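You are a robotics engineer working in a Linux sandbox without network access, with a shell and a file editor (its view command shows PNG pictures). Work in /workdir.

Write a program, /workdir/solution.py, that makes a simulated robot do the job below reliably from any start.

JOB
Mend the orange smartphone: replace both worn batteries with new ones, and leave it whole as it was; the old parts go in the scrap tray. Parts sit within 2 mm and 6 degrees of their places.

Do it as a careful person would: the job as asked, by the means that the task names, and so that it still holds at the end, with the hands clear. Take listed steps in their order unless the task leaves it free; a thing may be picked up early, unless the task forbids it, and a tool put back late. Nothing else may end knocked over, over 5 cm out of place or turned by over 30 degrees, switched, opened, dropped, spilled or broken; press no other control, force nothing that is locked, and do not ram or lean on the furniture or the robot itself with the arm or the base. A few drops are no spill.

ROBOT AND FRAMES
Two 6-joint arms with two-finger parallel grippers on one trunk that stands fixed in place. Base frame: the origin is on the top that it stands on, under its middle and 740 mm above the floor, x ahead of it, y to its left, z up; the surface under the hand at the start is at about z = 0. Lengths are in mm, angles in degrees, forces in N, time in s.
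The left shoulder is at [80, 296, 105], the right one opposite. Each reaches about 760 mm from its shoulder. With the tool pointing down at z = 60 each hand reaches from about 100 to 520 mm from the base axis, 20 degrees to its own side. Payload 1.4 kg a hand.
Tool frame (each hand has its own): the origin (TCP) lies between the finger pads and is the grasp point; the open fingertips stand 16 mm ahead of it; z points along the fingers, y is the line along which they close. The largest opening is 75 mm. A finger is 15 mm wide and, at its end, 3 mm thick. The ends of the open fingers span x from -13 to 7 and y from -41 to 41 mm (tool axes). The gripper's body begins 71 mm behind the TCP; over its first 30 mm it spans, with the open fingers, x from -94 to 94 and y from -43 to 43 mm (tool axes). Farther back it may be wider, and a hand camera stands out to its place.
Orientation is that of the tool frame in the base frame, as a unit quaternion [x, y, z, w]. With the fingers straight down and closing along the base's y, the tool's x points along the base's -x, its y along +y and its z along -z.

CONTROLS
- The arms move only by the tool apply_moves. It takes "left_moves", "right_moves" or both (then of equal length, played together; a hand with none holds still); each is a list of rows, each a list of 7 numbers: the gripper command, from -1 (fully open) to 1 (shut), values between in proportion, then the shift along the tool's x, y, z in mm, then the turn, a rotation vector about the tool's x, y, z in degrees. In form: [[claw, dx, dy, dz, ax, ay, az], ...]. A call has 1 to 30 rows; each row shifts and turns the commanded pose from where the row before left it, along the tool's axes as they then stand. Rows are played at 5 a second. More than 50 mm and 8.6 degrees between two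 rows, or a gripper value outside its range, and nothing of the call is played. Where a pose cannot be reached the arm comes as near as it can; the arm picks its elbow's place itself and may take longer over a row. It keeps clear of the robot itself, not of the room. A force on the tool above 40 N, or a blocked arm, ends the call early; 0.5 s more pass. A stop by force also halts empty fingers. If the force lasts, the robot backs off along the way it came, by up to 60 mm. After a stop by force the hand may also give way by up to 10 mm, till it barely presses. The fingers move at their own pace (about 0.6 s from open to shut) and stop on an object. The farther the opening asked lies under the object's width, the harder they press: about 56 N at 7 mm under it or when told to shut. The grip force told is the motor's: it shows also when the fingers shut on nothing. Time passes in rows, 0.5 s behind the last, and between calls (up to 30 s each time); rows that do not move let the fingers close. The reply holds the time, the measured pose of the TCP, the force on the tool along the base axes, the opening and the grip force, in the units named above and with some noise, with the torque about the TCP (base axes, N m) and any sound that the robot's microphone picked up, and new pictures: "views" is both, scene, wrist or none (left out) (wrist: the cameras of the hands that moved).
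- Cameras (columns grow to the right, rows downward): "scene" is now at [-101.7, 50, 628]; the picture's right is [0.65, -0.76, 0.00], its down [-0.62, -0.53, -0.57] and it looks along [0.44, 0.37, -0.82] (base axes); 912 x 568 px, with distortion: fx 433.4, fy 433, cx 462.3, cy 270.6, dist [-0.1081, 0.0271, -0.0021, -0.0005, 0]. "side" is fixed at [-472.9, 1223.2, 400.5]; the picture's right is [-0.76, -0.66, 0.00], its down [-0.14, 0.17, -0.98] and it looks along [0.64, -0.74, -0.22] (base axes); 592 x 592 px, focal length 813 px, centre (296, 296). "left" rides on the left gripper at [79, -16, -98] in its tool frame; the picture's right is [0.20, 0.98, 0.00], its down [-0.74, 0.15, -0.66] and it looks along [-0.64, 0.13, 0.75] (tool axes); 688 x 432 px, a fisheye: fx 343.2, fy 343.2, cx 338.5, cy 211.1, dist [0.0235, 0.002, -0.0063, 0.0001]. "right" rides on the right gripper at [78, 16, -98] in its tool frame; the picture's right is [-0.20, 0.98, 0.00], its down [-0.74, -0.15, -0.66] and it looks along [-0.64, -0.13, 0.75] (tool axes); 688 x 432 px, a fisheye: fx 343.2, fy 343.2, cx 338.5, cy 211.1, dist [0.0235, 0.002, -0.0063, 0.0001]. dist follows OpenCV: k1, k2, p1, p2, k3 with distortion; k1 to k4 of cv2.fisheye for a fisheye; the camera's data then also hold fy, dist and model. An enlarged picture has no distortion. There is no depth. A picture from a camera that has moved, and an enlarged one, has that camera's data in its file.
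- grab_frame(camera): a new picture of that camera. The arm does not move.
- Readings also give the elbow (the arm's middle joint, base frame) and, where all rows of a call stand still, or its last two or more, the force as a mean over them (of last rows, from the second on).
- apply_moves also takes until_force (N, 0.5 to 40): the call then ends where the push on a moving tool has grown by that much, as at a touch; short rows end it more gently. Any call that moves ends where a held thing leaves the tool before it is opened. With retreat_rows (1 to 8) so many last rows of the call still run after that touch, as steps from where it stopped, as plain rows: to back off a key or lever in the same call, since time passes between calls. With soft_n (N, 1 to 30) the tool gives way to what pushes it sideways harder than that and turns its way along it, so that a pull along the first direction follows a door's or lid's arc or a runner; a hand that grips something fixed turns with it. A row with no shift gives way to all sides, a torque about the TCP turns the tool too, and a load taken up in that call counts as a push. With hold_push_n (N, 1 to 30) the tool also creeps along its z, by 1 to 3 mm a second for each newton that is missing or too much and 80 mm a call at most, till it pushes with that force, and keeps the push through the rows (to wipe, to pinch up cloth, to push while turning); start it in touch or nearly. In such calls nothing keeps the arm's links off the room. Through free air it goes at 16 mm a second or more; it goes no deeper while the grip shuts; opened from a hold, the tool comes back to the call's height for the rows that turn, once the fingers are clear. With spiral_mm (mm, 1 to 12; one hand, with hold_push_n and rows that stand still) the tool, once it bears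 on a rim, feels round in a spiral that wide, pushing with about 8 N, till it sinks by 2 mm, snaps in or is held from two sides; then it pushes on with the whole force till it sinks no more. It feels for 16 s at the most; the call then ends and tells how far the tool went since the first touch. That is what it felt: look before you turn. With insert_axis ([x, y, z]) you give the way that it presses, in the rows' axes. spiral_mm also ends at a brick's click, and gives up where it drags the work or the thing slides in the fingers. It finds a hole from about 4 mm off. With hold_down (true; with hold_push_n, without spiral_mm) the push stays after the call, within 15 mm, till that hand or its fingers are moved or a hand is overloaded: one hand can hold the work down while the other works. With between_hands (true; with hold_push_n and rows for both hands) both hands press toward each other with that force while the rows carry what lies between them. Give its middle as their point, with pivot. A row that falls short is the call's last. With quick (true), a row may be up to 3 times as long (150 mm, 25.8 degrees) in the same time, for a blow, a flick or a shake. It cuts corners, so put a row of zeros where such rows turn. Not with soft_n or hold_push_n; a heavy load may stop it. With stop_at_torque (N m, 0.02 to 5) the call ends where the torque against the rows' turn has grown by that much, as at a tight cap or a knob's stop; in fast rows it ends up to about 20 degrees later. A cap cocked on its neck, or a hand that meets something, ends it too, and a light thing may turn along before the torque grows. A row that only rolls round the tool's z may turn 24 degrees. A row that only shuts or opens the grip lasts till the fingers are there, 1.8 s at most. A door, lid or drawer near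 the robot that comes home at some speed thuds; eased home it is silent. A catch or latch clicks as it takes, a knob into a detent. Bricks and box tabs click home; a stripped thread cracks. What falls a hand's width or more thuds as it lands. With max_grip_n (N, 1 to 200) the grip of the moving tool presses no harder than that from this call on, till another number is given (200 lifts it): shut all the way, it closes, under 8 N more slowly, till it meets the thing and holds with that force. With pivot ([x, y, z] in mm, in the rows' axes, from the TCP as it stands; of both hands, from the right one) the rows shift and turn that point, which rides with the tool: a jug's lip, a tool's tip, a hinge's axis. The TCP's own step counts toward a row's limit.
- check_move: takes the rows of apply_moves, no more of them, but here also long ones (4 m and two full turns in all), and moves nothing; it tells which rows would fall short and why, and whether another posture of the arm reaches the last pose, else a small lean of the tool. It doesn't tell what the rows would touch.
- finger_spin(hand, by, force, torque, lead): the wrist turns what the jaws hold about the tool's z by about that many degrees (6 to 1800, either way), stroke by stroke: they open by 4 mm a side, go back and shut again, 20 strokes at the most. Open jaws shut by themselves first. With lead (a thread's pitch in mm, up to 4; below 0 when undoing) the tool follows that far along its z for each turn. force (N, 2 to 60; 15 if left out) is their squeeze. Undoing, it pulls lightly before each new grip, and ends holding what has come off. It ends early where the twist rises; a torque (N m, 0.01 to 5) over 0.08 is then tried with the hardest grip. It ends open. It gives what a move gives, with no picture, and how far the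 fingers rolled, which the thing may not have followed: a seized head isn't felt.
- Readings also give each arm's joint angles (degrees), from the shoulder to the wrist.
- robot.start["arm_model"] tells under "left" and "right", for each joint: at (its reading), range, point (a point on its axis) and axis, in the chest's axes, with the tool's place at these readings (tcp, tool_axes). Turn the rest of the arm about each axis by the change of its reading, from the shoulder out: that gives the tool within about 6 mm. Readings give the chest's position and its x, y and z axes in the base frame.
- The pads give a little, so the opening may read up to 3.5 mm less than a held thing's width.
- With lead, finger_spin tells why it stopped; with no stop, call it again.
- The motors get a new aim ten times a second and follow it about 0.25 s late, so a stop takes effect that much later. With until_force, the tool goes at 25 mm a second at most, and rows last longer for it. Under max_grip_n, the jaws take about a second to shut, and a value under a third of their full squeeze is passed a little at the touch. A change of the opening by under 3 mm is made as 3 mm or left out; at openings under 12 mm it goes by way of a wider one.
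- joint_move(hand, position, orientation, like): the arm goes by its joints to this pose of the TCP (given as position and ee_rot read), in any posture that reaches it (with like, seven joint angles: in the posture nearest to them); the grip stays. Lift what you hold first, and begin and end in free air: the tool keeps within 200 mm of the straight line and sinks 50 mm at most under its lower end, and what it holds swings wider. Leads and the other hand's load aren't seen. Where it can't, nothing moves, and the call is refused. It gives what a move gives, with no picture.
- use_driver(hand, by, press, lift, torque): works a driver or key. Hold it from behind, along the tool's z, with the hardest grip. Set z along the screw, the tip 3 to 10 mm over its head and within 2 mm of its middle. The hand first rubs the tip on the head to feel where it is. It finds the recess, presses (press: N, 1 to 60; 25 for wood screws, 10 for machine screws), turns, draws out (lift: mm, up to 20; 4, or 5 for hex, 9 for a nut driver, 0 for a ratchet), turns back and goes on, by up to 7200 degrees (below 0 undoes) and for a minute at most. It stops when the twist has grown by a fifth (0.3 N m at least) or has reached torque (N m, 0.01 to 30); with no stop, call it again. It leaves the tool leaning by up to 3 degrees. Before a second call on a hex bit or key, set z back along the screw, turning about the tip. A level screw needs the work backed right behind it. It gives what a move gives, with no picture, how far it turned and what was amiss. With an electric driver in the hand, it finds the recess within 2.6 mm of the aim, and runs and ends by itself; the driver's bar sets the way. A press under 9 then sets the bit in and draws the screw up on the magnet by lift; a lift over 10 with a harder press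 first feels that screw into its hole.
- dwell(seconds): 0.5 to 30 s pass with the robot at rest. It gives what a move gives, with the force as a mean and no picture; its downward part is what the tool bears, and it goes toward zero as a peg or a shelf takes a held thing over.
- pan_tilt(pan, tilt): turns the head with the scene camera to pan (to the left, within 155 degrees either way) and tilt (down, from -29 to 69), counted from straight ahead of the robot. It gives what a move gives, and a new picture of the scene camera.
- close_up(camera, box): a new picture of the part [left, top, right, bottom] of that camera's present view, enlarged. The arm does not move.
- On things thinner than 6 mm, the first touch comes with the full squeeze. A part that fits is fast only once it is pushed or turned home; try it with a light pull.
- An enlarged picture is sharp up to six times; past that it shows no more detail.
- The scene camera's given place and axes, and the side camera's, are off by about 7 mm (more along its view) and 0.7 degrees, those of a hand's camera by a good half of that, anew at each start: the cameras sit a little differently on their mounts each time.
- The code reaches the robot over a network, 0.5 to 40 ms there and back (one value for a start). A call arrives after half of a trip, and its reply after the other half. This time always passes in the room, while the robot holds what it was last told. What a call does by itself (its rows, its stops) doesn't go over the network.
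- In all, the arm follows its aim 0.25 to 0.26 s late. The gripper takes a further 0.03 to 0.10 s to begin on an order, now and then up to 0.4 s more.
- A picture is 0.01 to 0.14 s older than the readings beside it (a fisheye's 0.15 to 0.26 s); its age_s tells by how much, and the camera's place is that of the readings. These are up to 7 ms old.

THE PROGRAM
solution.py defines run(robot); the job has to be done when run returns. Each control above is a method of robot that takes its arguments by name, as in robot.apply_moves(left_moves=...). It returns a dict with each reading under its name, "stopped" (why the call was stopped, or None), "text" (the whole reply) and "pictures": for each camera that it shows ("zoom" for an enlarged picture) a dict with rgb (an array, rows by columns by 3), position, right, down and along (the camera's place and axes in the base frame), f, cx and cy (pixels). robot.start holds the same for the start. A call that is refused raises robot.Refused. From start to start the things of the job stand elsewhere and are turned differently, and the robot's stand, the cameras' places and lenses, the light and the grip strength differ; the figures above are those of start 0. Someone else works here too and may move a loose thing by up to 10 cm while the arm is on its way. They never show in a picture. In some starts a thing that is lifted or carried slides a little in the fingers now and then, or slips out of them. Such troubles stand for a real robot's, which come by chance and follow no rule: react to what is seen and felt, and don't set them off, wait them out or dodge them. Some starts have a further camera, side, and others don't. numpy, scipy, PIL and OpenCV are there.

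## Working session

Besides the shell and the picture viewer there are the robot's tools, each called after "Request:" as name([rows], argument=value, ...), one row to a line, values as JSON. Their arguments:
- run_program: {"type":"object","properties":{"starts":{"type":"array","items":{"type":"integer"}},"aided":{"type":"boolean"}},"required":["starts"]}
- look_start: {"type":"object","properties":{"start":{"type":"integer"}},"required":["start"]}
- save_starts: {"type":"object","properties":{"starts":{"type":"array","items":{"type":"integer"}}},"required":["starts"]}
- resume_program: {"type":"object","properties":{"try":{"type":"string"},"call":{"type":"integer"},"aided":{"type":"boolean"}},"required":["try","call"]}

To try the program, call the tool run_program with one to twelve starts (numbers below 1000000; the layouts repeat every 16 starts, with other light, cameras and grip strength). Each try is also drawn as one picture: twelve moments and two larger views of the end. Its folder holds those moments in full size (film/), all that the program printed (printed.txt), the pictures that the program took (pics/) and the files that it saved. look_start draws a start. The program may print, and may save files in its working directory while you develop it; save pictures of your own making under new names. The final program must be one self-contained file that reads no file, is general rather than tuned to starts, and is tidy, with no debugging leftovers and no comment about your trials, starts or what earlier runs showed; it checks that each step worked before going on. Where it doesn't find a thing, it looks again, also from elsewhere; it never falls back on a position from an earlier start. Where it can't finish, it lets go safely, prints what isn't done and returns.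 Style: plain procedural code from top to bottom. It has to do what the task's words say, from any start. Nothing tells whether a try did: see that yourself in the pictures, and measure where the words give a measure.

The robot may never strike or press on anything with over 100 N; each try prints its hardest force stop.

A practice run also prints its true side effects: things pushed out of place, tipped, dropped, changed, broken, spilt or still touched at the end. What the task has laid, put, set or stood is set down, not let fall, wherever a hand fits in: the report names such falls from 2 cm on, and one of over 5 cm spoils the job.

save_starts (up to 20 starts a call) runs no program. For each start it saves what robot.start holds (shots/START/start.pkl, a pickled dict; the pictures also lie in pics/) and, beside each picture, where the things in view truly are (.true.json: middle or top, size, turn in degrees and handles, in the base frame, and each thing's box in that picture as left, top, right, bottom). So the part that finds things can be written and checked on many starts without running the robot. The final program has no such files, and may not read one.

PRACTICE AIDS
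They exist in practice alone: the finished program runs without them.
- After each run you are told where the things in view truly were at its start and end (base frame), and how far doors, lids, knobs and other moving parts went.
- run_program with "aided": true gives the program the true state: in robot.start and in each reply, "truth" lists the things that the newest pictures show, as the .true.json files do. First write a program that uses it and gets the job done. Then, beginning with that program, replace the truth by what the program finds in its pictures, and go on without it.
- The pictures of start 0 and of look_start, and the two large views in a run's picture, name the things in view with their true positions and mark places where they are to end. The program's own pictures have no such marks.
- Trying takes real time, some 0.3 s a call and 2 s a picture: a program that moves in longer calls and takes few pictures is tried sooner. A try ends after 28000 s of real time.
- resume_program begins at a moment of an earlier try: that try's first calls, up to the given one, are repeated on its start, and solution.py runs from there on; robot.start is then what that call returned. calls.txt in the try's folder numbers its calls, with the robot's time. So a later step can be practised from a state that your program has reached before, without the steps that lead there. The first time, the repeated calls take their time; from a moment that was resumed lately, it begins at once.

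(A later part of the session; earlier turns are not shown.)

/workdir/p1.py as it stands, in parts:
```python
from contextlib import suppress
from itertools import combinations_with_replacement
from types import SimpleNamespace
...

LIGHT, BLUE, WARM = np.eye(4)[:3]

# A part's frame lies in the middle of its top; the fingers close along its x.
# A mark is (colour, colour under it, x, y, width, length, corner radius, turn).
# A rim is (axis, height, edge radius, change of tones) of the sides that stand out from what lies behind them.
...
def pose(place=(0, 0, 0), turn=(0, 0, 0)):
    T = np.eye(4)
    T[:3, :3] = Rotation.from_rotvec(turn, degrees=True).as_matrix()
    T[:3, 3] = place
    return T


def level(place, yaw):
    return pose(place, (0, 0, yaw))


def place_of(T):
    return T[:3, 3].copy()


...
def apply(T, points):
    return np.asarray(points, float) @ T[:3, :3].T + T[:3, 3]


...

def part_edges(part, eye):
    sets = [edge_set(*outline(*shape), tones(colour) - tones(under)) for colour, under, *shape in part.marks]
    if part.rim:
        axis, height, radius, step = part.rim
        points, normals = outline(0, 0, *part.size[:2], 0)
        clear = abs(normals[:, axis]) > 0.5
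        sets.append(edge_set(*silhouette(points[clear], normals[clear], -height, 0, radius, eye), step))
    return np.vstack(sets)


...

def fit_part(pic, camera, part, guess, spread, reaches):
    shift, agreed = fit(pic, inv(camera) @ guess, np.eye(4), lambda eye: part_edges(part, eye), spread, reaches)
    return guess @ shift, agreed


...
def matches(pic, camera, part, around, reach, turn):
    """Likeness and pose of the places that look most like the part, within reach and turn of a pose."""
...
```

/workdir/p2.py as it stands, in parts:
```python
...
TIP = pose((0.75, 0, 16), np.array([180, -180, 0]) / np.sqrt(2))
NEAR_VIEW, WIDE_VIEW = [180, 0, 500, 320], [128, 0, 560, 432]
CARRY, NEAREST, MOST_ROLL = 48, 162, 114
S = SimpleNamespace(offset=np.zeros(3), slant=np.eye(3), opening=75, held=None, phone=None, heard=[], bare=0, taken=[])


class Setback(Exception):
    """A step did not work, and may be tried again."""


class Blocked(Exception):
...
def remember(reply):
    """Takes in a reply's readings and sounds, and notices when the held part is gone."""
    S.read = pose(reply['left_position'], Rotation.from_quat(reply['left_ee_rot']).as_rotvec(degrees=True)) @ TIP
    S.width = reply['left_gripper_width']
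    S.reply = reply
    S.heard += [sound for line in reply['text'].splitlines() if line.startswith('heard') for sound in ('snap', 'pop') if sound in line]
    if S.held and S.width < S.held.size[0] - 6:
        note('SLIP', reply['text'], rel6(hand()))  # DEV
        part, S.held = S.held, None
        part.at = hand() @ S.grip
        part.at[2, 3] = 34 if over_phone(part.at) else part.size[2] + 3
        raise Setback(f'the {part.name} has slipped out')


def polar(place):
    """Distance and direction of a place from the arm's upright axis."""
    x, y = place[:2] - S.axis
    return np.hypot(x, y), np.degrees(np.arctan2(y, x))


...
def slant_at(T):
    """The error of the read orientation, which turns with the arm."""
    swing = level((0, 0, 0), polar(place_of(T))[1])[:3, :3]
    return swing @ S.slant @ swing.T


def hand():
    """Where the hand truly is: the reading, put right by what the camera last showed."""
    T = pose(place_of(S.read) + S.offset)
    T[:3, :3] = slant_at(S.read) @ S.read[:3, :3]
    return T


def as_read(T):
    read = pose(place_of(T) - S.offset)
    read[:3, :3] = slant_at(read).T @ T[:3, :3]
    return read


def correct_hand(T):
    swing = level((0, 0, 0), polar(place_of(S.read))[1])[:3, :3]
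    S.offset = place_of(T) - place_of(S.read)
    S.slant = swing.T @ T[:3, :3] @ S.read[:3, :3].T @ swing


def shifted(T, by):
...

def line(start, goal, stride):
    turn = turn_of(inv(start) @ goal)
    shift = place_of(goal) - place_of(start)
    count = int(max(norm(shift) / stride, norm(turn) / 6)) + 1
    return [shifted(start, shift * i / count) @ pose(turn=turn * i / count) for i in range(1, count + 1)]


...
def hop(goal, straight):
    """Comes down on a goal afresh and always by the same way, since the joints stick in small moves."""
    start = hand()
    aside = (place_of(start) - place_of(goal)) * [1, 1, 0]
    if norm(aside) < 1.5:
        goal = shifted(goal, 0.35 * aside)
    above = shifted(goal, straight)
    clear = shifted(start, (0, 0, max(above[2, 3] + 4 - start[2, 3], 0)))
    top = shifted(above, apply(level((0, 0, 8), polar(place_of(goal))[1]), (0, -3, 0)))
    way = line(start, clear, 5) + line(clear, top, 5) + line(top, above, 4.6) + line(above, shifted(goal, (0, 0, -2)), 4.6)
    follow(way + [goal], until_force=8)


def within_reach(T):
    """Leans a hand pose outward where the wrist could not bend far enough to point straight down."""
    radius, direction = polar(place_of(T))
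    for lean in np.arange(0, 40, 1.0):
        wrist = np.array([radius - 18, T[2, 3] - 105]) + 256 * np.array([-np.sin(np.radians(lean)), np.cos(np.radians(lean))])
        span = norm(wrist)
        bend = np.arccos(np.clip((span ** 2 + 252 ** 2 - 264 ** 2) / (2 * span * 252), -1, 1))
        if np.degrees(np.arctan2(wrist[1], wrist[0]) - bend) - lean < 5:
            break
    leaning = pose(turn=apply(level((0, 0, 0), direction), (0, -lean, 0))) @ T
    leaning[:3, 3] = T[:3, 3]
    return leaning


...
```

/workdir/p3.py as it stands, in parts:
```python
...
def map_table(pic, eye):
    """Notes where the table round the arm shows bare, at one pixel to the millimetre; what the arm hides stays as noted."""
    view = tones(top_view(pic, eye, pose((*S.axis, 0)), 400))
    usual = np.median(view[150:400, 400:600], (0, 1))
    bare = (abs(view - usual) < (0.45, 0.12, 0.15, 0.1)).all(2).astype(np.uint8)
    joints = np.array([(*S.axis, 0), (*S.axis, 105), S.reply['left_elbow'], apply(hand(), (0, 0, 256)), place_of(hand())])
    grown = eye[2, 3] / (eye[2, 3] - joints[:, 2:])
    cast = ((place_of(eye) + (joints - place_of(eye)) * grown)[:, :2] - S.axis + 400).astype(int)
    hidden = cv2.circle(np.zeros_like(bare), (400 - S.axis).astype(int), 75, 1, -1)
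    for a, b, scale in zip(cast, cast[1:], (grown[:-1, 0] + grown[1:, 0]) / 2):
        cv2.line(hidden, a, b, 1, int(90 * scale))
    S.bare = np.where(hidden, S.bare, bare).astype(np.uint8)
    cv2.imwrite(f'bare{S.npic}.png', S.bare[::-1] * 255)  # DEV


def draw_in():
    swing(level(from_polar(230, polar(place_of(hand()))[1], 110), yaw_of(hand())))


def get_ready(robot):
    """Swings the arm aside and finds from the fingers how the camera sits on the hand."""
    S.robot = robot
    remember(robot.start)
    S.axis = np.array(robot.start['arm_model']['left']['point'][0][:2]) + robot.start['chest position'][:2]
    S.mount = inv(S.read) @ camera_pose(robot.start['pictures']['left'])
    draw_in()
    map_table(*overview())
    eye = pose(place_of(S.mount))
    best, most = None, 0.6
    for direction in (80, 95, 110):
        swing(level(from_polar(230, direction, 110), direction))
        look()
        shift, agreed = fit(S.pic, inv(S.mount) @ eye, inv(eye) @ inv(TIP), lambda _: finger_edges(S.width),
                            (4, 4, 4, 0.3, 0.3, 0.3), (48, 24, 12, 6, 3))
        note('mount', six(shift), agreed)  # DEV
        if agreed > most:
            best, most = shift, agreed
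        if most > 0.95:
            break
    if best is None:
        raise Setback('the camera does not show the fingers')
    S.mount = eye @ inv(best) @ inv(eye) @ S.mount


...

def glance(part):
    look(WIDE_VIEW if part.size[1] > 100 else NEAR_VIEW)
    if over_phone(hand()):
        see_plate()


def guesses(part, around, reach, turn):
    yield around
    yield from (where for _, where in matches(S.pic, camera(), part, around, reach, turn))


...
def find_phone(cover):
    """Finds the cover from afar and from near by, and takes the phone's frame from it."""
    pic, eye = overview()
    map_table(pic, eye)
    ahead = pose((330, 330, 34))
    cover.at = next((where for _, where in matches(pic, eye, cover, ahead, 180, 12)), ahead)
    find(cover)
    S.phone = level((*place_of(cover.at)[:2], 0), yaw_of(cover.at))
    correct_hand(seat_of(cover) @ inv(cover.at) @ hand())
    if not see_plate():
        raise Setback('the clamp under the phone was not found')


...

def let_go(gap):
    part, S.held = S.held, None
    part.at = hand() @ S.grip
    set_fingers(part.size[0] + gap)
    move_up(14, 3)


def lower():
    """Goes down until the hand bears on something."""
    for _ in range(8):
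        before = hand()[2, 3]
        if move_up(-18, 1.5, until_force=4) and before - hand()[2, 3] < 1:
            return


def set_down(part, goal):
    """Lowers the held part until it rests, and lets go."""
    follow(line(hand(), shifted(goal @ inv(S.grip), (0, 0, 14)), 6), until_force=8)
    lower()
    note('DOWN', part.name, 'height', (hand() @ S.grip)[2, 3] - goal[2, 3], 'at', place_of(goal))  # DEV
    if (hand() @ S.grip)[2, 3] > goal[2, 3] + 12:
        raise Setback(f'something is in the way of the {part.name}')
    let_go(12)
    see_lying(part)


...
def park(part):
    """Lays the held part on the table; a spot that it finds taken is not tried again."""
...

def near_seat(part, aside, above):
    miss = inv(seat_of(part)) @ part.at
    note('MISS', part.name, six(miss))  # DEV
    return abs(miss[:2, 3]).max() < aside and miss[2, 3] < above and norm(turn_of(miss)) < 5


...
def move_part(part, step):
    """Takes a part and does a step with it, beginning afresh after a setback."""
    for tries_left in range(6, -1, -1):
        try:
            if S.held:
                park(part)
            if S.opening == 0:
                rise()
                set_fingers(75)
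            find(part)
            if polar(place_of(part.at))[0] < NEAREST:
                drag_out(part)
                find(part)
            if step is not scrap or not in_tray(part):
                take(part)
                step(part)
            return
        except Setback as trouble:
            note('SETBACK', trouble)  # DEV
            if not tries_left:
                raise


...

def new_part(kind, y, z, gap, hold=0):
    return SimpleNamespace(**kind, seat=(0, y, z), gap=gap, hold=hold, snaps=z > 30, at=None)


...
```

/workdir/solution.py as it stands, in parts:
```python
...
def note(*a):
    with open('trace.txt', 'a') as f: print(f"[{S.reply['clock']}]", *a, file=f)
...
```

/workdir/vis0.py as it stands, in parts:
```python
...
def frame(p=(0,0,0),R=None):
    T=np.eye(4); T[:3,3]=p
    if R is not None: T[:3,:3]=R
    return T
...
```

```bash
cd /workdir && python - <<'E'
def sub(f, *pairs):
    s = open(f).read()
    for a, b in pairs:
        assert s.count(a) == 1, (f, a, s.count(a))
        s = s.replace(a, b)
    open(f, 'w').write(s)

sub('p1.py', ('from contextlib import suppress\n', '''"""Replaces the two worn batteries of the orange smartphone, with the left arm.

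The cover and the three parts that bridge the batteries are taken off and parked on the table, the worn
batteries go into the scrap tray, the new ones into the phone, and the parked parts go back in reverse order.
The arm's readings are too coarse for that, so the hand is steered by its camera, which fits the edges of the
parts and of the clamp plate under the phone. Lengths are in mm and angles in degrees; poses are 4 x 4 matrices.
"""
from contextlib import suppress
'''),
("""LIGHT, BLUE, WARM = np.eye(4)[:3]

# A part's frame lies in the middle of its top; the fingers close along its x.
""", """# Unit steps in the first three of the tones by which colours are compared.
LIGHT, BLUE, WARM = np.eye(4)[:3]

# A part's frame lies in the middle of its top; the fingers close along its x and reach depth below its top.
"""),
('''def level(place, yaw):
''', '''def level(place, yaw):
'''),
('''def part_edges(part, eye):
''', '''def part_edges(part, eye):
    """The marks on a part and its rim, in its own frame."""
'''),
('''def fit_part(pic, camera, part, guess, spread, reaches):
''', '''def fit_part(pic, camera, part, guess, spread, reaches):
    """The part's pose near a guess, and the share of its edges that agree with the picture."""
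'''))

sub('p2.py',
('''NEAR_VIEW, WIDE_VIEW = [180, 0, 500, 320], [128, 0, 560, 432]
CARRY, NEAREST, MOST_ROLL = 48, 162, 114
S = SimpleNamespace(offset=np.zeros(3), slant=np.eye(3), opening=75, held=None, phone=None, heard=[], bare=0, taken=[])
''', '''NEAR_VIEW, WIDE_VIEW = [180, 0, 500, 320], [128, 0, 560, 432]
SHOULDER_OUT, SHOULDER_UP, UPPER_ARM, FOREARM, WRIST_TO_TIP = 18, 105, 264, 252, 256
CARRY = 48        # height of the fingertips on the way from place to place
NEAREST = 162     # least distance from the arm's axis at which the gripper clears the arm's foot
MOST_ROLL = 114   # range of the last wrist joint, either way

# What is known of the robot and the room; get_ready sets it up.
S = SimpleNamespace()
'''),
('''        wrist = np.array([radius - 18, T[2, 3] - 105]) + 256 * np.array([-np.sin(np.radians(lean)), np.cos(np.radians(lean))])
        span = norm(wrist)
        bend = np.arccos(np.clip((span ** 2 + 252 ** 2 - 264 ** 2) / (2 * span * 252), -1, 1))
''', '''        backward = np.array([-np.sin(np.radians(lean)), np.cos(np.radians(lean))])
        wrist = np.array([radius - SHOULDER_OUT, T[2, 3] - SHOULDER_UP]) + WRIST_TO_TIP * backward
        span = norm(wrist)
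        bend = np.arccos(np.clip((span ** 2 + FOREARM ** 2 - UPPER_ARM ** 2) / (2 * span * FOREARM), -1, 1))
'''),
('''    S.heard += [sound for line in reply['text'].splitlines() if line.startswith('heard') for sound in ('snap', 'pop') if sound in line]
''', '''    for said in reply['text'].splitlines():
        if said.startswith('heard'):
            S.heard += [sound for sound in ('snap', 'pop') if sound in said]
'''),
('''def as_read(T):
''', '''def as_read(T):
    """What the readings show when the hand truly has this pose."""
'''),
('''def correct_hand(T):
    swing = level((0, 0, 0), polar(place_of(S.read))[1])[:3, :3]
    S.offset = place_of(T) - place_of(S.read)
    S.slant = swing.T @ T[:3, :3] @ S.read[:3, :3].T @ swing
''', '''def correct_hand(T):
    """Notes the error of the readings, given the hand's true pose."""
    heading = level((0, 0, 0), polar(place_of(S.read))[1])[:3, :3]
    S.offset = place_of(T) - place_of(S.read)
    S.slant = heading.T @ T[:3, :3] @ S.read[:3, :3].T @ heading
'''),
('''    swing = level((0, 0, 0), polar(place_of(T))[1])[:3, :3]
    return swing @ S.slant @ swing.T
''', '''    heading = level((0, 0, 0), polar(place_of(T))[1])[:3, :3]
    return heading @ S.slant @ heading.T
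'''),
('''def line(start, goal, stride):
''', '''def line(start, goal, stride):
    """A straight path in steps of no more than stride."""
'''),
('''    """Comes down on a goal afresh and always by the same way, since the joints stick in small moves."""
''', '''    """Comes down on a goal afresh and always by the same way, since the joints stick in small moves.

    The way's last stretch begins at the offset straight from the goal."""
'''))

sub('p3.py',
('''    S.robot = robot
    remember(robot.start)
''', '''    vars(S).update(robot=robot, offset=np.zeros(3), slant=np.eye(3), opening=75, held=None, heard=[],
                   phone=None, bare=0, taken=[])
    remember(robot.start)
'''),
('''    joints = np.array([(*S.axis, 0), (*S.axis, 105), S.reply['left_elbow'], apply(hand(), (0, 0, 256)), place_of(hand())])
''', '''    joints = np.array([(*S.axis, 0), (*S.axis, SHOULDER_UP), S.reply['left_elbow'],
                       apply(hand(), (0, 0, WRIST_TO_TIP)), place_of(hand())])
'''),
('''def draw_in():
''', '''def draw_in():
    """Brings the hand near the arm's foot, clear of the leaflet."""
'''),
('''def glance(part):
''', '''def glance(part):
    """Takes a picture that has room for the part; over the phone, it also puts the hand's pose right."""
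'''),
('''def guesses(part, around, reach, turn):
''', '''def guesses(part, around, reach, turn):
    """The expected pose first, then the poses that look like the part."""
'''),
('''    ahead = pose((330, 330, 34))
    cover.at = next((where for _, where in matches(pic, eye, cover, ahead, 180, 12)), ahead)
''', '''    search_middle = pose((330, 330, cover.seat[2]))
    cover.at = next((where for _, where in matches(pic, eye, cover, search_middle, 180, 12)), search_middle)
'''),
('goal[2, 3] + 12:', 'goal[2, 3] + 15:'),
('''def near_seat(part, aside, above):
''', '''def near_seat(part, aside, above):
    """Whether the part was last seen within so much of its place in the phone."""
'''),
('''def let_go(gap):
''', '''def let_go(gap):
    """Opens the fingers by gap and lifts them off the part."""
'''),
('''        except Setback as trouble:
            note('SETBACK', trouble)  # DEV
''', '''        except Setback:
            note('SETBACK', __import__('sys').exc_info()[1])  # DEV
'''),
('''def new_part(kind, y, z, gap, hold=0):
''', '''def new_part(kind, y, z, gap, hold=0):
    """A part with its seat in the phone's frame, the room for the fingers there, and where along it they hold."""
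'''),
('''def new_part(''', '''def make_part('''))
s = open('p3.py').read().replace('new_part(', 'make_part(')
open('p3.py', 'w').write(s)
E
cat > fin.sh <<'E'
#!/bin/bash
cat p1.py p2.py p3.py | grep -v '# DEV$' > solution.py
E
chmod +x fin.sh; ./fin.sh; python -c "import solution"; python -m pyflakes solution.py 2>&1 | head; grep -n "DEV\|note(\|keep(\|npic\|dbg\|imwrite\|open(" solution.py; awk 'length>125' solution.py | wc -l; wc -l solution.py; sed -n '/^# -* the job/,$p' solution.py
```

```text
python3.13: No module named pyflakes
0
928 solution.py
# ---------------------------------------------------------------- the job

def move_part(part, step):
    """Takes a part and does a step with it, beginning afresh after a setback."""
    for tries_left in range(6, -1, -1):
        try:
            if S.held:
                park(part)
            if S.opening == 0:
                rise()
                set_fingers(75)
            find(part)
            if polar(place_of(part.at))[0] < NEAREST:
                drag_out(part)
                find(part)
            if step is not scrap or not in_tray(part):
                take(part)
                step(part)
            return
        except Setback:
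            if not tries_left:
                raise


def withdraw():
    """Puts down what the hand still holds and lifts it clear."""
    for action in (park, lambda part: (lower(), let_go(12))):
        with suppress(Setback, Blocked, S.robot.Refused):
            if S.held:
                action(S.held)
    with suppress(Setback, Blocked, S.robot.Refused):
        rise(100)
        draw_in()


def make_part(kind, y, z, gap, hold=0):
    """A part with its seat in the phone's frame, the room for the fingers there, and where along it they hold."""
    return SimpleNamespace(**kind, seat=(0, y, z), gap=gap, hold=hold, snaps=z > 30, at=None)


def run(robot):
    cover = make_part(COVER, 0, 34, 12, -12)
    bridges = [make_part(SPEAKER, -47, 30.6, 8), make_part(COIL, -11, 30.6, 8), make_part(SHIELD, 27, 30.6, 8)]
    worn = [make_part(WORN_CELL, -26, 29, 5, 4), make_part(WORN_CELL, 7, 29, 5)]
    new = [make_part(NEW_CELL, -26, 29, 5, 4), make_part(NEW_CELL, 7, 29, 5)]
    S.parts = [cover] + bridges + worn + new
    steps = ([(part, park) for part in [cover] + bridges] + [(part, scrap) for part in worn]
             + [(part, insert) for part in new + bridges[::-1] + [cover]])
    try:
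        get_ready(robot)
        find_tray()
        find_phone(cover)
        for part in [cover] + bridges + worn:
            part.at = seat_of(part)
        while steps:
            part, step = steps[0]
            if part.at is None:
                mat = find_area(is_green, (160, 90), 10, 'mat')
                for cell, side in zip(new, (-40, 40)):
                    cell.at = mat @ pose((side, 0, 7))
            move_part(part, step)
            steps.pop(0)
    except (Setback, Blocked, robot.Refused) as trouble:
        print(f'Stopped: {trouble}. Not done:', ', '.join(f'{step.__name__} the {part.name}' for part, step in steps))
    withdraw()
```

```bash
cd /workdir && for d in runs/024_start105 runs/027_start107 runs/027_start110 runs/027_start111; do echo "== $d"; grep -A30 "SLIP" $d/trace.txt | grep -i "stop\|left_gripper_width\|heard" | head -4 | cut -c1-250; done; grep -h "^\[.*move" runs/02[1-7]*/trace.txt | grep -o "stopped in row [0-9]* (left hand): [a-z ]*" | sed -E 's/row [0-9]+/row/' | sort | uniq -c
```

```text
== runs/024_start105
left_gripper_width: 33.8
== runs/027_start107
left_gripper_width: 36.5
stopped in row 1 (left hand): the held thing left the tool; the commanded pose is now the measured one [-264.84  209.95   47.26   -0.17   -0.43   80.43]
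== runs/027_start110
left_gripper_width: 15.8
== runs/027_start111
left_gripper_width: 36.2
stopped in row 7 (left hand): the held thing left the tool; the commanded pose is now the measured one [ -86.69 -117.59   51.36   -0.04   -0.78   -6.47]
    372 stopped in row (left hand): the force on the tool changed by as much as was asked
      6 stopped in row (left hand): the force on the tool passed its limit at 
```

```bash
cd /workdir && python - <<'E'
def sub(f, *pairs):
    s = open(f).read()
    for a, b in pairs:
        assert s.count(a) == 1, (f, a, s.count(a))
        s = s.replace(a, b)
    open(f, 'w').write(s)
sub('p2.py', ("if S.held and S.width < S.held.size[0] - 6:", "if S.held and (S.width < S.held.size[0] - 6 or 'left the tool' in str(reply['stopped'])):"))
sub('p3.py', ('''    for action in (park, lambda part: (lower(), let_go(12))):
        with suppress(Setback, Blocked, S.robot.Refused):
            if S.held:
                action(S.held)
    with suppress(Setback, Blocked, S.robot.Refused):
''', '''    troubles = (Setback, Blocked, S.robot.Refused)
    with suppress(*troubles):
        if S.held:
            park(S.held)
    with suppress(*troubles):
        if S.held:
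            lower()
            let_go(12)
    with suppress(*troubles):
'''))
E
./fin.sh; python - <<'E'
import ast, builtins
src=open('/workdir/solution.py').read(); t=ast.parse(src)
defs={n.name for n in t.body if isinstance(n,(ast.FunctionDef,ast.ClassDef))}
for n in t.body:
    if isinstance(n,ast.Assign):
        defs|={x.id for g in n.targets for x in ast.walk(g) if isinstance(x,ast.Name)}
    if isinstance(n,(ast.Import,ast.ImportFrom)): defs|={(a.asname or a.name) for a in n.names}
loads={x.id for x in ast.walk(t) if isinstance(x,ast.Name) and isinstance(x.ctx,ast.Load)}
print('unused globals', defs-loads)
for f in t.body:
    if isinstance(f,ast.FunctionDef):
        st={x.id for x in ast.walk(f) if isinstance(x,ast.Name) and isinstance(x.ctx,ast.Store)}|{x.arg for x in ast.walk(f) if isinstance(x,ast.arg)}|{x.name for x in ast.walk(f) if isinstance(x,(ast.FunctionDef,ast.ExceptHandler)) and x is not f and x.name}
        ld={x.id for x in ast.walk(f) if isinstance(x,ast.Name) and isinstance(x.ctx,ast.Load)}
        if st-ld-{'_'}: print(f.name,'unused',st-ld-{'_'})
        if ld-st-defs-set(dir(builtins)): print(f.name,'undefined',ld-st-defs-set(dir(builtins)))
        if st&defs: print(f.name,'shadows',st&defs)
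E
cp solution.py final_a.py; md5sum solution.py
```

```text
unused globals set()
top_view shadows {'camera'}
finger_edges shadows {'run'}
find_edges shadows {'line'}
fit_part shadows {'camera'}
coloured_area shadows {'camera'}
is_red unused {'light', 'blue'}
is_green unused {'light'}
matches shadows {'camera'}
5f75b093818e4e7f8b3d5ef79f396346  solution.py
```

Request:
run_program(starts=[2000,2001,2002,2003,2004,2005,2006,2007,2008,2009,2010,2011])

```text
start 2000: the program ran to its end; ended at 522 s after 405 calls; force stops 0; side effects: none; picture: runs/028_start2000/film.png
truly, at the start (base frame, mm): blue battery middle [269.0, 522.0, 14.0], turned -75.0 degrees; blue battery middle [191.0, 501.0, 14.0], turned -75.0 degrees; phone cover middle [269.0, 348.0, 29.0], turned -90.0 degrees; scrap tray top [299.0, 163.0, 4.0], turned -90.0 degrees; power bank cover middle [354.0, -188.0, 10.0], turned -90.0 degrees; scrap tray middle [299.0, 163.0, 11.0], turned -90.0 degrees; power bank leaflet middle [533.0, -188.0, 133.0], turned -90.0 degrees; black work mat middle [304.0, -188.0, 2.0], turned -90.0 degrees; power bank case middle [262.0, -188.0, 10.0], turned -90.0 degrees; orange phone leaflet middle [488.0, 445.0, 133.0], turned -91.0 degrees; charge display middle [339.0, -8.0, 14.0], turned -90.0 degrees; small parts mat middle [299.0, -8.0, 5.0], turned -90.0 degrees; charger board middle [265.0, -8.0, 14.0], turned -90.0 degrees; green parts mat middle [230.0, 511.0, 5.0], turned -75.0 degrees
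truly, at the end (base frame, mm): blue battery middle [269.0, 355.0, 26.0], turned -90.0 degrees; blue battery middle [269.0, 322.0, 26.0], turned -90.0 degrees; phone cover middle [269.0, 348.0, 29.0], turned -90.0 degrees; worn battery middle [322.0, 163.0, 8.0], turned 179.0 degrees; worn battery middle [271.0, 164.0, 8.0], turned 180.0 degrees; scrap tray top [299.0, 163.0, 4.0], turned -90.0 degrees; power bank cover middle [354.0, -188.0, 10.0], turned -90.0 degrees; power bank leaflet middle [533.0, -188.0, 133.0], turned -90.0 degrees; black work mat middle [304.0, -188.0, 2.0], turned -90.0 degrees; green parts mat middle [230.0, 511.0, 5.0], turned -75.0 degrees; power bank case middle [262.0, -188.0, 10.0], turned -90.0 degrees; orange phone leaflet middle [488.0, 445.0, 133.0], turned -91.0 degrees; scrap tray middle [299.0, 163.0, 11.0], turned -90.0 degrees; charge display middle [339.0, -8.0, 14.0], turned -90.0 degrees; small parts mat middle [299.0, -8.0, 5.0], turned -90.0 degrees; charger board middle [265.0, -8.0, 14.0], turned -90.0 degrees

start 2001: the program ran to its end; ended at 518 s after 429 calls; force stops 0; side effects: none; picture: runs/028_start2001/film.png
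truly, at the start (base frame, mm): blue battery middle [433.0, 562.0, 14.0], turned -81.0 degrees; blue battery middle [354.0, 549.0, 14.0], turned -81.0 degrees; phone cover middle [369.0, 398.0, 29.0], turned -90.0 degrees; scrap tray top [399.0, 213.0, 4.0], turned -90.0 degrees; black work mat middle [404.0, -138.0, 2.0], turned -90.0 degrees; power bank cover middle [454.0, -138.0, 10.0], turned -90.0 degrees; power bank case middle [362.0, -138.0, 10.0], turned -90.0 degrees; green parts mat middle [394.0, 555.0, 5.0], turned -81.0 degrees; power bank leaflet middle [633.0, -138.0, 133.0], turned -90.0 degrees; charger board middle [365.0, 42.0, 14.0], turned -90.0 degrees; charge display middle [439.0, 42.0, 14.0], turned -90.0 degrees; small parts mat middle [399.0, 42.0, 5.0], turned -90.0 degrees
truly, at the end (base frame, mm): blue battery middle [369.0, 405.0, 26.0], turned -90.0 degrees; blue battery middle [369.0, 371.0, 26.0], turned -90.0 degrees; phone cover middle [369.0, 398.0, 29.0], turned -90.0 degrees; worn battery middle [423.0, 214.0, 8.0], turned 179.0 degrees; worn battery middle [372.0, 212.0, 8.0], turned 180.0 degrees; scrap tray top [399.0, 213.0, 4.0], turned -90.0 degrees; black work mat middle [404.0, -138.0, 2.0], turned -90.0 degrees; power bank cover middle [454.0, -138.0, 10.0], turned -90.0 degrees; power bank case middle [362.0, -138.0, 10.0], turned -90.0 degrees; scrap tray middle [399.0, 213.0, 11.0], turned -90.0 degrees; green parts mat middle [394.0, 555.0, 5.0], turned -81.0 degrees; power bank leaflet middle [633.0, -138.0, 133.0], turned -90.0 degrees; charger board middle [365.0, 42.0, 14.0], turned -90.0 degrees; charge display middle [439.0, 42.0, 14.0], turned -90.0 degrees; small parts mat middle [399.0, 42.0,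 5.0], turned -90.0 degrees; orange phone leaflet middle [645.0, 419.0, 133.0], turned -91.0 degrees

start 2002: the program ran to its end; ended at 560 s after 431 calls; force stops 0; side effects: none; picture: runs/028_start2002/film.png
truly, at the start (base frame, mm): blue battery middle [250.0, 515.0, 14.0], turned -119.0 degrees; blue battery middle [179.0, 553.0, 14.0], turned -119.0 degrees; phone cover middle [319.0, 348.0, 29.0], turned -90.0 degrees; scrap tray top [349.0, 163.0, 4.0], turned -90.0 degrees; power bank cover middle [404.0, -188.0, 10.0], turned -90.0 degrees; black work mat middle [354.0, -188.0, 2.0], turned -90.0 degrees; scrap tray middle [349.0, 163.0, 11.0], turned -90.0 degrees; power bank case middle [312.0, -188.0, 10.0], turned -90.0 degrees; orange phone leaflet middle [570.0, 381.0, 133.0], turned -90.0 degrees; power bank leaflet middle [583.0, -188.0, 133.0], turned -90.0 degrees; charge display middle [389.0, -8.0, 14.0], turned -90.0 degrees; small parts mat middle [349.0, -8.0, 5.0], turned -90.0 degrees; charger board middle [315.0, -8.0, 14.0], turned -90.0 degrees; green parts mat middle [214.0, 534.0, 5.0], turned -119.0 degrees
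truly, at the end (base frame, mm): blue battery middle [319.0, 355.0, 26.0], turned -90.0 degrees; blue battery middle [319.0, 322.0, 26.0], turned -90.0 degrees; phone cover middle [319.0, 348.0, 29.0], turned -90.0 degrees; worn battery middle [371.0, 160.0, 8.0], turned 180.0 degrees; worn battery middle [323.0, 160.0, 8.0], turned 180.0 degrees; scrap tray top [349.0, 163.0, 4.0], turned -90.0 degrees; power bank cover middle [404.0, -188.0, 10.0], turned -90.0 degrees; black work mat middle [354.0, -188.0, 2.0], turned -90.0 degrees; power bank case middle [312.0, -188.0, 10.0], turned -90.0 degrees; power bank leaflet middle [583.0, -188.0, 133.0], turned -90.0 degrees; scrap tray middle [349.0, 163.0, 11.0], turned -90.0 degrees; green parts mat middle [214.0, 534.0, 5.0], turned -119.0 degrees; orange phone leaflet middle [570.0, 381.0, 133.0], turned -90.0 degrees; charge display middle [389.0, -8.0, 14.0], turned -90.0 degrees; small parts mat middle [349.0, -8.0, 5.0], turned -90.0 degrees; charger board middle [315.0, -8.0, 14.0], turned -90.0 degrees

start 2003: the program ran to its end; ended at 558 s after 451 calls; force stops 0; side effects: none; picture: runs/028_start2003/film.png
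truly, at the start (base frame, mm): blue battery middle [281.0, 550.0, 14.0], turned -93.0 degrees; blue battery middle [201.0, 554.0, 14.0], turned -93.0 degrees; phone cover middle [319.0, 348.0, 29.0], turned -90.0 degrees; scrap tray top [349.0, 163.0, 4.0], turned -90.0 degrees; power bank cover middle [404.0, -188.0, 10.0], turned -90.0 degrees; orange phone leaflet middle [559.0, 286.0, 133.0], turned -87.0 degrees; black work mat middle [354.0, -188.0, 2.0], turned -90.0 degrees; scrap tray middle [349.0, 163.0, 11.0], turned -90.0 degrees; power bank case middle [312.0, -188.0, 10.0], turned -90.0 degrees; power bank leaflet middle [583.0, -188.0, 133.0], turned -90.0 degrees; charge display middle [389.0, -8.0, 14.0], turned -90.0 degrees; small parts mat middle [349.0, -8.0, 5.0], turned -90.0 degrees; charger board middle [315.0, -8.0, 14.0], turned -90.0 degrees; green parts mat middle [241.0, 552.0, 5.0], turned -93.0 degrees
truly, at the end (base frame, mm): blue battery middle [319.0, 355.0, 26.0], turned -90.0 degrees; blue battery middle [319.0, 322.0, 26.0], turned -90.0 degrees; phone cover middle [319.0, 348.0, 29.0], turned -90.0 degrees; worn battery middle [371.0, 165.0, 8.0], turned -180.0 degrees; worn battery middle [323.0, 163.0, 8.0], turned 180.0 degrees; scrap tray top [349.0, 163.0, 4.0], turned -90.0 degrees; power bank cover middle [404.0, -188.0, 10.0], turned -90.0 degrees; black work mat middle [354.0, -188.0, 2.0], turned -90.0 degrees; power bank case middle [312.0, -188.0, 10.0], turned -90.0 degrees; power bank leaflet middle [583.0, -188.0, 133.0], turned -90.0 degrees; scrap tray middle [349.0, 163.0, 11.0], turned -90.0 degrees; green parts mat middle [241.0, 552.0, 5.0], turned -93.0 degrees; orange phone leaflet middle [559.0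, 286.0, 133.0], turned -87.0 degrees; charge display middle [389.0, -8.0, 14.0], turned -90.0 degrees; small parts mat middle [349.0, -8.0, 5.0], turned -90.0 degrees; charger board middle [315.0, -8.0, 14.0], turned -90.0 degrees

start 2004: the program ran to its end; ended at 563 s after 434 calls; force stops 0; side effects: none; picture: runs/028_start2004/film.png
truly, at the start (base frame, mm): blue battery middle [205.0, 605.0, 14.0], turned -68.0 degrees; blue battery middle [131.0, 575.0, 14.0], turned -68.0 degrees; phone cover middle [269.0, 398.0, 29.0], turned -90.0 degrees; scrap tray top [299.0, 213.0, 4.0], turned -90.0 degrees; green parts mat middle [168.0, 590.0, 5.0], turned -68.0 degrees; power bank cover middle [354.0, -138.0, 10.0], turned -90.0 degrees; power bank leaflet middle [533.0, -138.0, 133.0], turned -90.0 degrees; black work mat middle [304.0, -138.0, 2.0], turned -90.0 degrees; power bank case middle [262.0, -138.0, 10.0], turned -90.0 degrees; charge display middle [339.0, 42.0, 14.0], turned -90.0 degrees; small parts mat middle [299.0, 42.0, 5.0], turned -90.0 degrees; charger board middle [265.0, 42.0, 14.0], turned -90.0 degrees; orange phone leaflet middle [524.0, 422.0, 133.0], turned -84.0 degrees; scrap tray middle [299.0, 213.0, 11.0], turned -90.0 degrees
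truly, at the end (base frame, mm): blue battery middle [269.0, 405.0, 26.0], turned -90.0 degrees; blue battery middle [269.0, 372.0, 26.0], turned -90.0 degrees; phone cover middle [269.0, 398.0, 29.0], turned -90.0 degrees; worn battery middle [324.0, 214.0, 8.0], turned -179.0 degrees; worn battery middle [273.0, 213.0, 8.0], turned -180.0 degrees; scrap tray top [299.0, 213.0, 4.0], turned -90.0 degrees; power bank cover middle [354.0, -138.0, 10.0], turned -90.0 degrees; power bank leaflet middle [533.0, -138.0, 133.0], turned -90.0 degrees; black work mat middle [304.0, -138.0, 2.0], turned -90.0 degrees; scrap tray middle [299.0, 213.0, 11.0], turned -90.0 degrees; power bank case middle [262.0, -138.0, 10.0], turned -90.0 degrees; green parts mat middle [168.0, 590.0, 5.0], turned -68.0 degrees; orange phone leaflet middle [524.0, 422.0, 133.0], turned -84.0 degrees; charge display middle [339.0, 42.0, 14.0], turned -90.0 degrees; charger board middle [265.0, 42.0, 14.0], turned -90.0 degrees; small parts mat middle [299.0, 42.0, 5.0], turned -90.0 degrees

start 2005: the program ran to its end; ended at 556 s after 442 calls; force stops 0; side effects: none; picture: runs/028_start2005/film.png
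truly, at the start (base frame, mm): blue battery middle [305.0, 540.0, 14.0], turned -114.0 degrees; blue battery middle [232.0, 573.0, 14.0], turned -114.0 degrees; phone cover middle [319.0, 348.0, 29.0], turned -90.0 degrees; scrap tray top [349.0, 163.0, 4.0], turned -90.0 degrees; orange phone leaflet middle [553.0, 287.0, 133.0], turned -91.0 degrees; power bank cover middle [404.0, -188.0, 10.0], turned -90.0 degrees; black work mat middle [354.0, -188.0, 2.0], turned -90.0 degrees; scrap tray middle [349.0, 163.0, 11.0], turned -90.0 degrees; power bank case middle [312.0, -188.0, 10.0], turned -90.0 degrees; power bank leaflet middle [583.0, -188.0, 133.0], turned -90.0 degrees; charge display middle [389.0, -8.0, 14.0], turned -90.0 degrees; green parts mat middle [268.0, 556.0, 5.0], turned -114.0 degrees; small parts mat middle [349.0, -8.0, 5.0], turned -90.0 degrees; charger board middle [315.0, -8.0, 14.0], turned -90.0 degrees
truly, at the end (base frame, mm): blue battery middle [319.0, 355.0, 26.0], turned -90.0 degrees; blue battery middle [319.0, 321.0, 26.0], turned -90.0 degrees; phone cover middle [319.0, 348.0, 29.0], turned -90.0 degrees; worn battery middle [372.0, 162.0, 8.0], turned 180.0 degrees; worn battery middle [324.0, 162.0, 8.0], turned -180.0 degrees; scrap tray top [349.0, 163.0, 4.0], turned -90.0 degrees; power bank cover middle [404.0, -188.0, 10.0], turned -90.0 degrees; black work mat middle [354.0, -188.0, 2.0], turned -90.0 degrees; power bank case middle [312.0, -188.0, 10.0], turned -90.0 degrees; power bank leaflet middle [583.0, -188.0, 133.0], turned -90.0 degrees; scrap tray middle [349.0, 163.0, 11.0], turned -90.0 degrees; green parts mat middle [268.0, 556.0, 5.0], turned -114.0 degrees; orange phone leaflet middle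 [553.0, 287.0, 133.0], turned -91.0 degrees; charge display middle [389.0, -8.0, 14.0], turned -90.0 degrees; small parts mat middle [349.0, -8.0, 5.0], turned -90.0 degrees; charger board middle [315.0, -8.0, 14.0], turned -90.0 degrees

start 2006: the program ran to its end; ended at 541 s after 422 calls; force stops 0; side effects: none; picture: runs/028_start2006/film.png
truly, at the start (base frame, mm): blue battery middle [373.0, 546.0, 14.0], turned -101.0 degrees; blue battery middle [294.0, 561.0, 14.0], turned -101.0 degrees; phone cover middle [319.0, 398.0, 29.0], turned -90.0 degrees; scrap tray top [349.0, 213.0, 4.0], turned -90.0 degrees; power bank cover middle [404.0, -138.0, 10.0], turned -90.0 degrees; green parts mat middle [334.0, 553.0, 5.0], turned -101.0 degrees; black work mat middle [354.0, -138.0, 2.0], turned -90.0 degrees; power bank case middle [312.0, -138.0, 10.0], turned -90.0 degrees; power bank leaflet middle [583.0, -138.0, 133.0], turned -90.0 degrees; charge display middle [389.0, 42.0, 14.0], turned -90.0 degrees; small parts mat middle [349.0, 42.0, 5.0], turned -90.0 degrees; charger board middle [315.0, 42.0, 14.0], turned -90.0 degrees
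truly, at the end (base frame, mm): blue battery middle [319.0, 405.0, 26.0], turned -90.0 degrees; blue battery middle [319.0, 372.0, 26.0], turned -90.0 degrees; phone cover middle [319.0, 398.0, 29.0], turned -90.0 degrees; worn battery middle [373.0, 212.0, 8.0], turned 179.0 degrees; worn battery middle [326.0, 212.0, 8.0], turned -178.0 degrees; scrap tray top [349.0, 213.0, 4.0], turned -90.0 degrees; power bank cover middle [404.0, -138.0, 10.0], turned -90.0 degrees; black work mat middle [354.0, -138.0, 2.0], turned -90.0 degrees; green parts mat middle [334.0, 553.0, 5.0], turned -101.0 degrees; scrap tray middle [349.0, 213.0, 11.0], turned -90.0 degrees; power bank case middle [312.0, -138.0, 10.0], turned -90.0 degrees; power bank leaflet middle [583.0, -138.0, 133.0], turned -90.0 degrees; orange phone leaflet middle [595.0, 409.0, 133.0], turned -93.0 degrees; charge display middle [389.0, 42.0, 14.0], turned -90.0 degrees; charger board middle [315.0, 42.0, 14.0], turned -90.0 degrees; small parts mat middle [349.0, 42.0, 5.0], turned -90.0 degrees

start 2007: the program ran to its end; ended at 523 s after 414 calls; force stops 0; side effects: none; picture: runs/028_start2007/film.png
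truly, at the start (base frame, mm): blue battery middle [303.0, 563.0, 14.0], turned -115.0 degrees; blue battery middle [230.0, 596.0, 14.0], turned -115.0 degrees; phone cover middle [269.0, 348.0, 29.0], turned -90.0 degrees; scrap tray top [299.0, 163.0, 4.0], turned -90.0 degrees; power bank cover middle [354.0, -188.0, 10.0], turned -90.0 degrees; power bank leaflet middle [533.0, -188.0, 133.0], turned -90.0 degrees; orange phone leaflet middle [530.0, 418.0, 133.0], turned -85.0 degrees; black work mat middle [304.0, -188.0, 2.0], turned -90.0 degrees; scrap tray middle [299.0, 163.0, 11.0], turned -90.0 degrees; power bank case middle [262.0, -188.0, 10.0], turned -90.0 degrees; charge display middle [339.0, -8.0, 14.0], turned -90.0 degrees; small parts mat middle [299.0, -8.0, 5.0], turned -90.0 degrees; green parts mat middle [266.0, 579.0, 5.0], turned -115.0 degrees; charger board middle [265.0, -8.0, 14.0], turned -90.0 degrees
truly, at the end (base frame, mm): blue battery middle [269.0, 355.0, 26.0], turned -90.0 degrees; blue battery middle [269.0, 321.0, 26.0], turned -90.0 degrees; phone cover middle [269.0, 348.0, 29.0], turned -90.0 degrees; worn battery middle [326.0, 162.0, 8.0], turned -180.0 degrees; worn battery middle [273.0, 159.0, 8.0], turned 180.0 degrees; scrap tray top [299.0, 163.0, 4.0], turned -90.0 degrees; power bank cover middle [354.0, -188.0, 10.0], turned -90.0 degrees; power bank leaflet middle [533.0, -188.0, 133.0], turned -90.0 degrees; black work mat middle [304.0, -188.0, 2.0], turned -90.0 degrees; power bank case middle [262.0, -188.0, 10.0], turned -90.0 degrees; scrap tray middle [299.0, 163.0, 11.0], turned -90.0 degrees; orange phone leaflet middle [530.0, 418.0, 133.0], turned -85.0 degrees; green parts mat middle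 [266.0, 579.0, 5.0], turned -115.0 degrees; charge display middle [339.0, -8.0, 14.0], turned -90.0 degrees; small parts mat middle [299.0, -8.0, 5.0], turned -90.0 degrees; charger board middle [265.0, -8.0, 14.0], turned -90.0 degrees

start 2008: the program ran to its end; ended at 545 s after 438 calls; force stops 0; side effects: none; picture: runs/028_start2008/film.png
truly, at the start (base frame, mm): blue battery middle [412.0, 562.0, 14.0], turned -117.0 degrees; blue battery middle [340.0, 599.0, 14.0], turned -117.0 degrees; phone cover middle [369.0, 348.0, 29.0], turned -90.0 degrees; scrap tray top [399.0, 163.0, 4.0], turned -90.0 degrees; black work mat middle [404.0, -188.0, 2.0], turned -90.0 degrees; scrap tray middle [399.0, 163.0, 11.0], turned -90.0 degrees; power bank cover middle [454.0, -188.0, 10.0], turned -90.0 degrees; power bank case middle [362.0, -188.0, 10.0], turned -90.0 degrees; orange phone leaflet middle [634.0, 327.0, 133.0], turned -86.0 degrees; power bank leaflet middle [633.0, -188.0, 133.0], turned -90.0 degrees; green parts mat middle [376.0, 581.0, 5.0], turned -117.0 degrees; charger board middle [365.0, -8.0, 14.0], turned -90.0 degrees; charge display middle [439.0, -8.0, 14.0], turned -90.0 degrees; small parts mat middle [399.0, -8.0, 5.0], turned -90.0 degrees
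truly, at the end (base frame, mm): blue battery middle [369.0, 355.0, 26.0], turned -90.0 degrees; blue battery middle [369.0, 322.0, 26.0], turned -90.0 degrees; phone cover middle [369.0, 348.0, 29.0], turned -90.0 degrees; worn battery middle [419.0, 163.0, 8.0], turned 180.0 degrees; worn battery middle [371.0, 163.0, 8.0], turned -180.0 degrees; scrap tray top [399.0, 163.0, 4.0], turned -90.0 degrees; black work mat middle [404.0, -188.0, 2.0], turned -90.0 degrees; power bank cover middle [454.0, -188.0, 10.0], turned -90.0 degrees; power bank case middle [362.0, -188.0, 10.0], turned -90.0 degrees; scrap tray middle [399.0, 163.0, 11.0], turned -90.0 degrees; power bank leaflet middle [633.0, -188.0, 133.0], turned -90.0 degrees; green parts mat middle [376.0, 581.0, 5.0], turned -117.0 degrees; charger board middle [365.0, -8.0, 14.0], turned -90.0 degrees; charge display middle [439.0, -8.0, 14.0], turned -90.0 degrees; small parts mat middle [399.0, -8.0, 5.0], turned -90.0 degrees; orange phone leaflet middle [634.0, 327.0, 133.0], turned -86.0 degrees

start 2009: the program ran to its end; ended at 539 s after 434 calls; force stops 0; side effects: none; picture: runs/028_start2009/film.png
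truly, at the start (base frame, mm): blue battery middle [318.0, 516.0, 14.0], turned -90.0 degrees; blue battery middle [238.0, 515.0, 14.0], turned -90.0 degrees; phone cover middle [319.0, 348.0, 29.0], turned -90.0 degrees; scrap tray top [349.0, 163.0, 4.0], turned -90.0 degrees; power bank cover middle [404.0, -188.0, 10.0], turned -90.0 degrees; black work mat middle [354.0, -188.0, 2.0], turned -90.0 degrees; scrap tray middle [349.0, 163.0, 11.0], turned -90.0 degrees; power bank case middle [312.0, -188.0, 10.0], turned -90.0 degrees; orange phone leaflet middle [584.0, 379.0, 133.0], turned -93.0 degrees; power bank leaflet middle [583.0, -188.0, 133.0], turned -90.0 degrees; green parts mat middle [278.0, 515.0, 5.0], turned -90.0 degrees; charge display middle [389.0, -8.0, 14.0], turned -90.0 degrees; small parts mat middle [349.0, -8.0, 5.0], turned -90.0 degrees; charger board middle [315.0, -8.0, 14.0], turned -90.0 degrees
truly, at the end (base frame, mm): blue battery middle [319.0, 355.0, 26.0], turned -90.0 degrees; blue battery middle [319.0, 321.0, 26.0], turned -90.0 degrees; phone cover middle [319.0, 348.0, 29.0], turned -90.0 degrees; worn battery middle [374.0, 162.0, 8.0], turned 180.0 degrees; worn battery middle [322.0, 162.0, 8.0], turned 179.0 degrees; scrap tray top [349.0, 163.0, 4.0], turned -90.0 degrees; power bank cover middle [404.0, -188.0, 10.0], turned -90.0 degrees; black work mat middle [354.0, -188.0, 2.0], turned -90.0 degrees; power bank case middle [312.0, -188.0, 10.0], turned -90.0 degrees; green parts mat middle [278.0, 515.0, 5.0], turned -90.0 degrees; power bank leaflet middle [583.0, -188.0, 133.0], turned -90.0 degrees; scrap tray middle [349.0, 163.0, 11.0], turned -90.0 degrees; orange phone leaflet middle [584.0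, 379.0, 133.0], turned -93.0 degrees; charge display middle [389.0, -8.0, 14.0], turned -90.0 degrees; small parts mat middle [349.0, -8.0, 5.0], turned -90.0 degrees; charger board middle [315.0, -8.0, 14.0], turned -90.0 degrees

start 2010: the program ran to its end; ended at 530 s after 410 calls; force stops 0; side effects: none; picture: runs/028_start2010/film.png
truly, at the start (base frame, mm): blue battery middle [260.0, 566.0, 14.0], turned -99.0 degrees; blue battery middle [181.0, 578.0, 14.0], turned -99.0 degrees; phone cover middle [319.0, 398.0, 29.0], turned -90.0 degrees; scrap tray top [349.0, 213.0, 4.0], turned -90.0 degrees; scrap tray middle [349.0, 213.0, 11.0], turned -90.0 degrees; orange phone leaflet middle [558.0, 354.0, 133.0], turned -84.0 degrees; power bank cover middle [404.0, -138.0, 10.0], turned -90.0 degrees; black work mat middle [354.0, -138.0, 2.0], turned -90.0 degrees; power bank case middle [312.0, -138.0, 10.0], turned -90.0 degrees; power bank leaflet middle [583.0, -138.0, 133.0], turned -90.0 degrees; charge display middle [389.0, 42.0, 14.0], turned -90.0 degrees; small parts mat middle [349.0, 42.0, 5.0], turned -90.0 degrees; charger board middle [315.0, 42.0, 14.0], turned -90.0 degrees; green parts mat middle [221.0, 572.0, 5.0], turned -99.0 degrees
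truly, at the end (base frame, mm): blue battery middle [319.0, 405.0, 26.0], turned -90.0 degrees; blue battery middle [319.0, 372.0, 26.0], turned -90.0 degrees; phone cover middle [319.0, 398.0, 29.0], turned -90.0 degrees; worn battery middle [372.0, 214.0, 8.0], turned 179.0 degrees; worn battery middle [324.0, 210.0, 8.0], turned 180.0 degrees; scrap tray top [349.0, 213.0, 4.0], turned -90.0 degrees; power bank cover middle [404.0, -138.0, 10.0], turned -90.0 degrees; black work mat middle [354.0, -138.0, 2.0], turned -90.0 degrees; scrap tray middle [349.0, 213.0, 11.0], turned -90.0 degrees; power bank case middle [312.0, -138.0, 10.0], turned -90.0 degrees; green parts mat middle [221.0, 572.0, 5.0], turned -99.0 degrees; power bank leaflet middle [583.0, -138.0, 133.0], turned -90.0 degrees; orange phone leaflet middle [558.0, 354.0, 133.0], turned -84.0 degrees; charge display middle [389.0, 42.0, 14.0], turned -90.0 degrees; charger board middle [315.0, 42.0, 14.0], turned -90.0 degrees; small parts mat middle [349.0, 42.0, 5.0], turned -90.0 degrees

start 2011: the program ran to its end; ended at 519 s after 420 calls; force stops 0; side effects: none; picture: runs/028_start2011/film.png
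truly, at the start (base frame, mm): blue battery middle [295.0, 556.0, 14.0], turned -64.0 degrees; blue battery middle [223.0, 521.0, 14.0], turned -64.0 degrees; phone cover middle [369.0, 348.0, 29.0], turned -90.0 degrees; scrap tray top [399.0, 163.0, 4.0], turned -90.0 degrees; black work mat middle [404.0, -188.0, 2.0], turned -90.0 degrees; power bank cover middle [454.0, -188.0, 10.0], turned -90.0 degrees; power bank case middle [362.0, -188.0, 10.0], turned -90.0 degrees; scrap tray middle [399.0, 163.0, 11.0], turned -90.0 degrees; orange phone leaflet middle [598.0, 277.0, 133.0], turned -87.0 degrees; power bank leaflet middle [633.0, -188.0, 133.0], turned -90.0 degrees; green parts mat middle [259.0, 539.0, 5.0], turned -64.0 degrees; charge display middle [439.0, -8.0, 14.0], turned -90.0 degrees; charger board middle [365.0, -8.0, 14.0], turned -90.0 degrees; small parts mat middle [399.0, -8.0, 5.0], turned -90.0 degrees
truly, at the end (base frame, mm): blue battery middle [369.0, 355.0, 26.0], turned -90.0 degrees; blue battery middle [369.0, 321.0, 26.0], turned -90.0 degrees; phone cover middle [369.0, 348.0, 29.0], turned -90.0 degrees; worn battery middle [422.0, 162.0, 8.0], turned 180.0 degrees; worn battery middle [372.0, 163.0, 8.0], turned 180.0 degrees; scrap tray top [399.0, 163.0, 4.0], turned -90.0 degrees; black work mat middle [404.0, -188.0, 2.0], turned -90.0 degrees; power bank cover middle [454.0, -188.0, 10.0], turned -90.0 degrees; power bank case middle [362.0, -188.0, 10.0], turned -90.0 degrees; scrap tray middle [399.0, 163.0, 11.0], turned -90.0 degrees; green parts mat middle [259.0, 539.0, 5.0], turned -64.0 degrees; power bank leaflet middle [633.0, -188.0, 133.0], turned -90.0 degrees; orange phone leaflet middle [598.0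, 277.0, 133.0], turned -87.0 degrees; charge display middle [439.0, -8.0, 14.0], turned -90.0 degrees; charger board middle [365.0, -8.0, 14.0], turned -90.0 degrees; small parts mat middle [399.0, -8.0, 5.0], turned -90.0 degrees
```

```bash
cd /workdir && ls runs/028_start2003 runs/028_start2003/pics | head -24; sed -n 1,6p runs/028_start2003/calls.txt; cat runs/028_start*/calls.txt | awk '{$1="";$2="";$3=""; print}' | sort | uniq -c | sort -rn | head; cat runs/028_start*/printed.txt | wc -c; f=$(ls runs/028_start2003/pics/*zoom*.json | tail -1); cat $f | cut -c1-600
```

```text
runs/028_start2003:
calls.txt
film
film.png
pics
printed.txt
solution.py

runs/028_start2003/pics:
000_left.json
000_left.png
000_right.json
000_right.png
000_scene.json
000_scene.png
000_side.json
000_side.png
002_scene.json
002_scene.png
007_zoom.json
007_zoom.png
008_scene.json
008_scene.png
009_scene.json
1 1.6 s apply_moves
2 1.6 s grab_frame
3 8.2 s apply_moves
4 11.2 s apply_moves
5 12.2 s dwell
6 12.2 s close_up
   2507    apply_moves
   1263    dwell
   1263    close_up
     97    grab_frame
0
{"position": [337.1, 273.2, 165.9], "right": [-0.9717, -0.2351, -0.0229], "down": [-0.1943, 0.7408, 0.643], "along": [-0.1342, 0.6292, -0.7656], "f": 401.8, "cx": 331.8, "cy": 333.2, "age_s": 0.227}
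```

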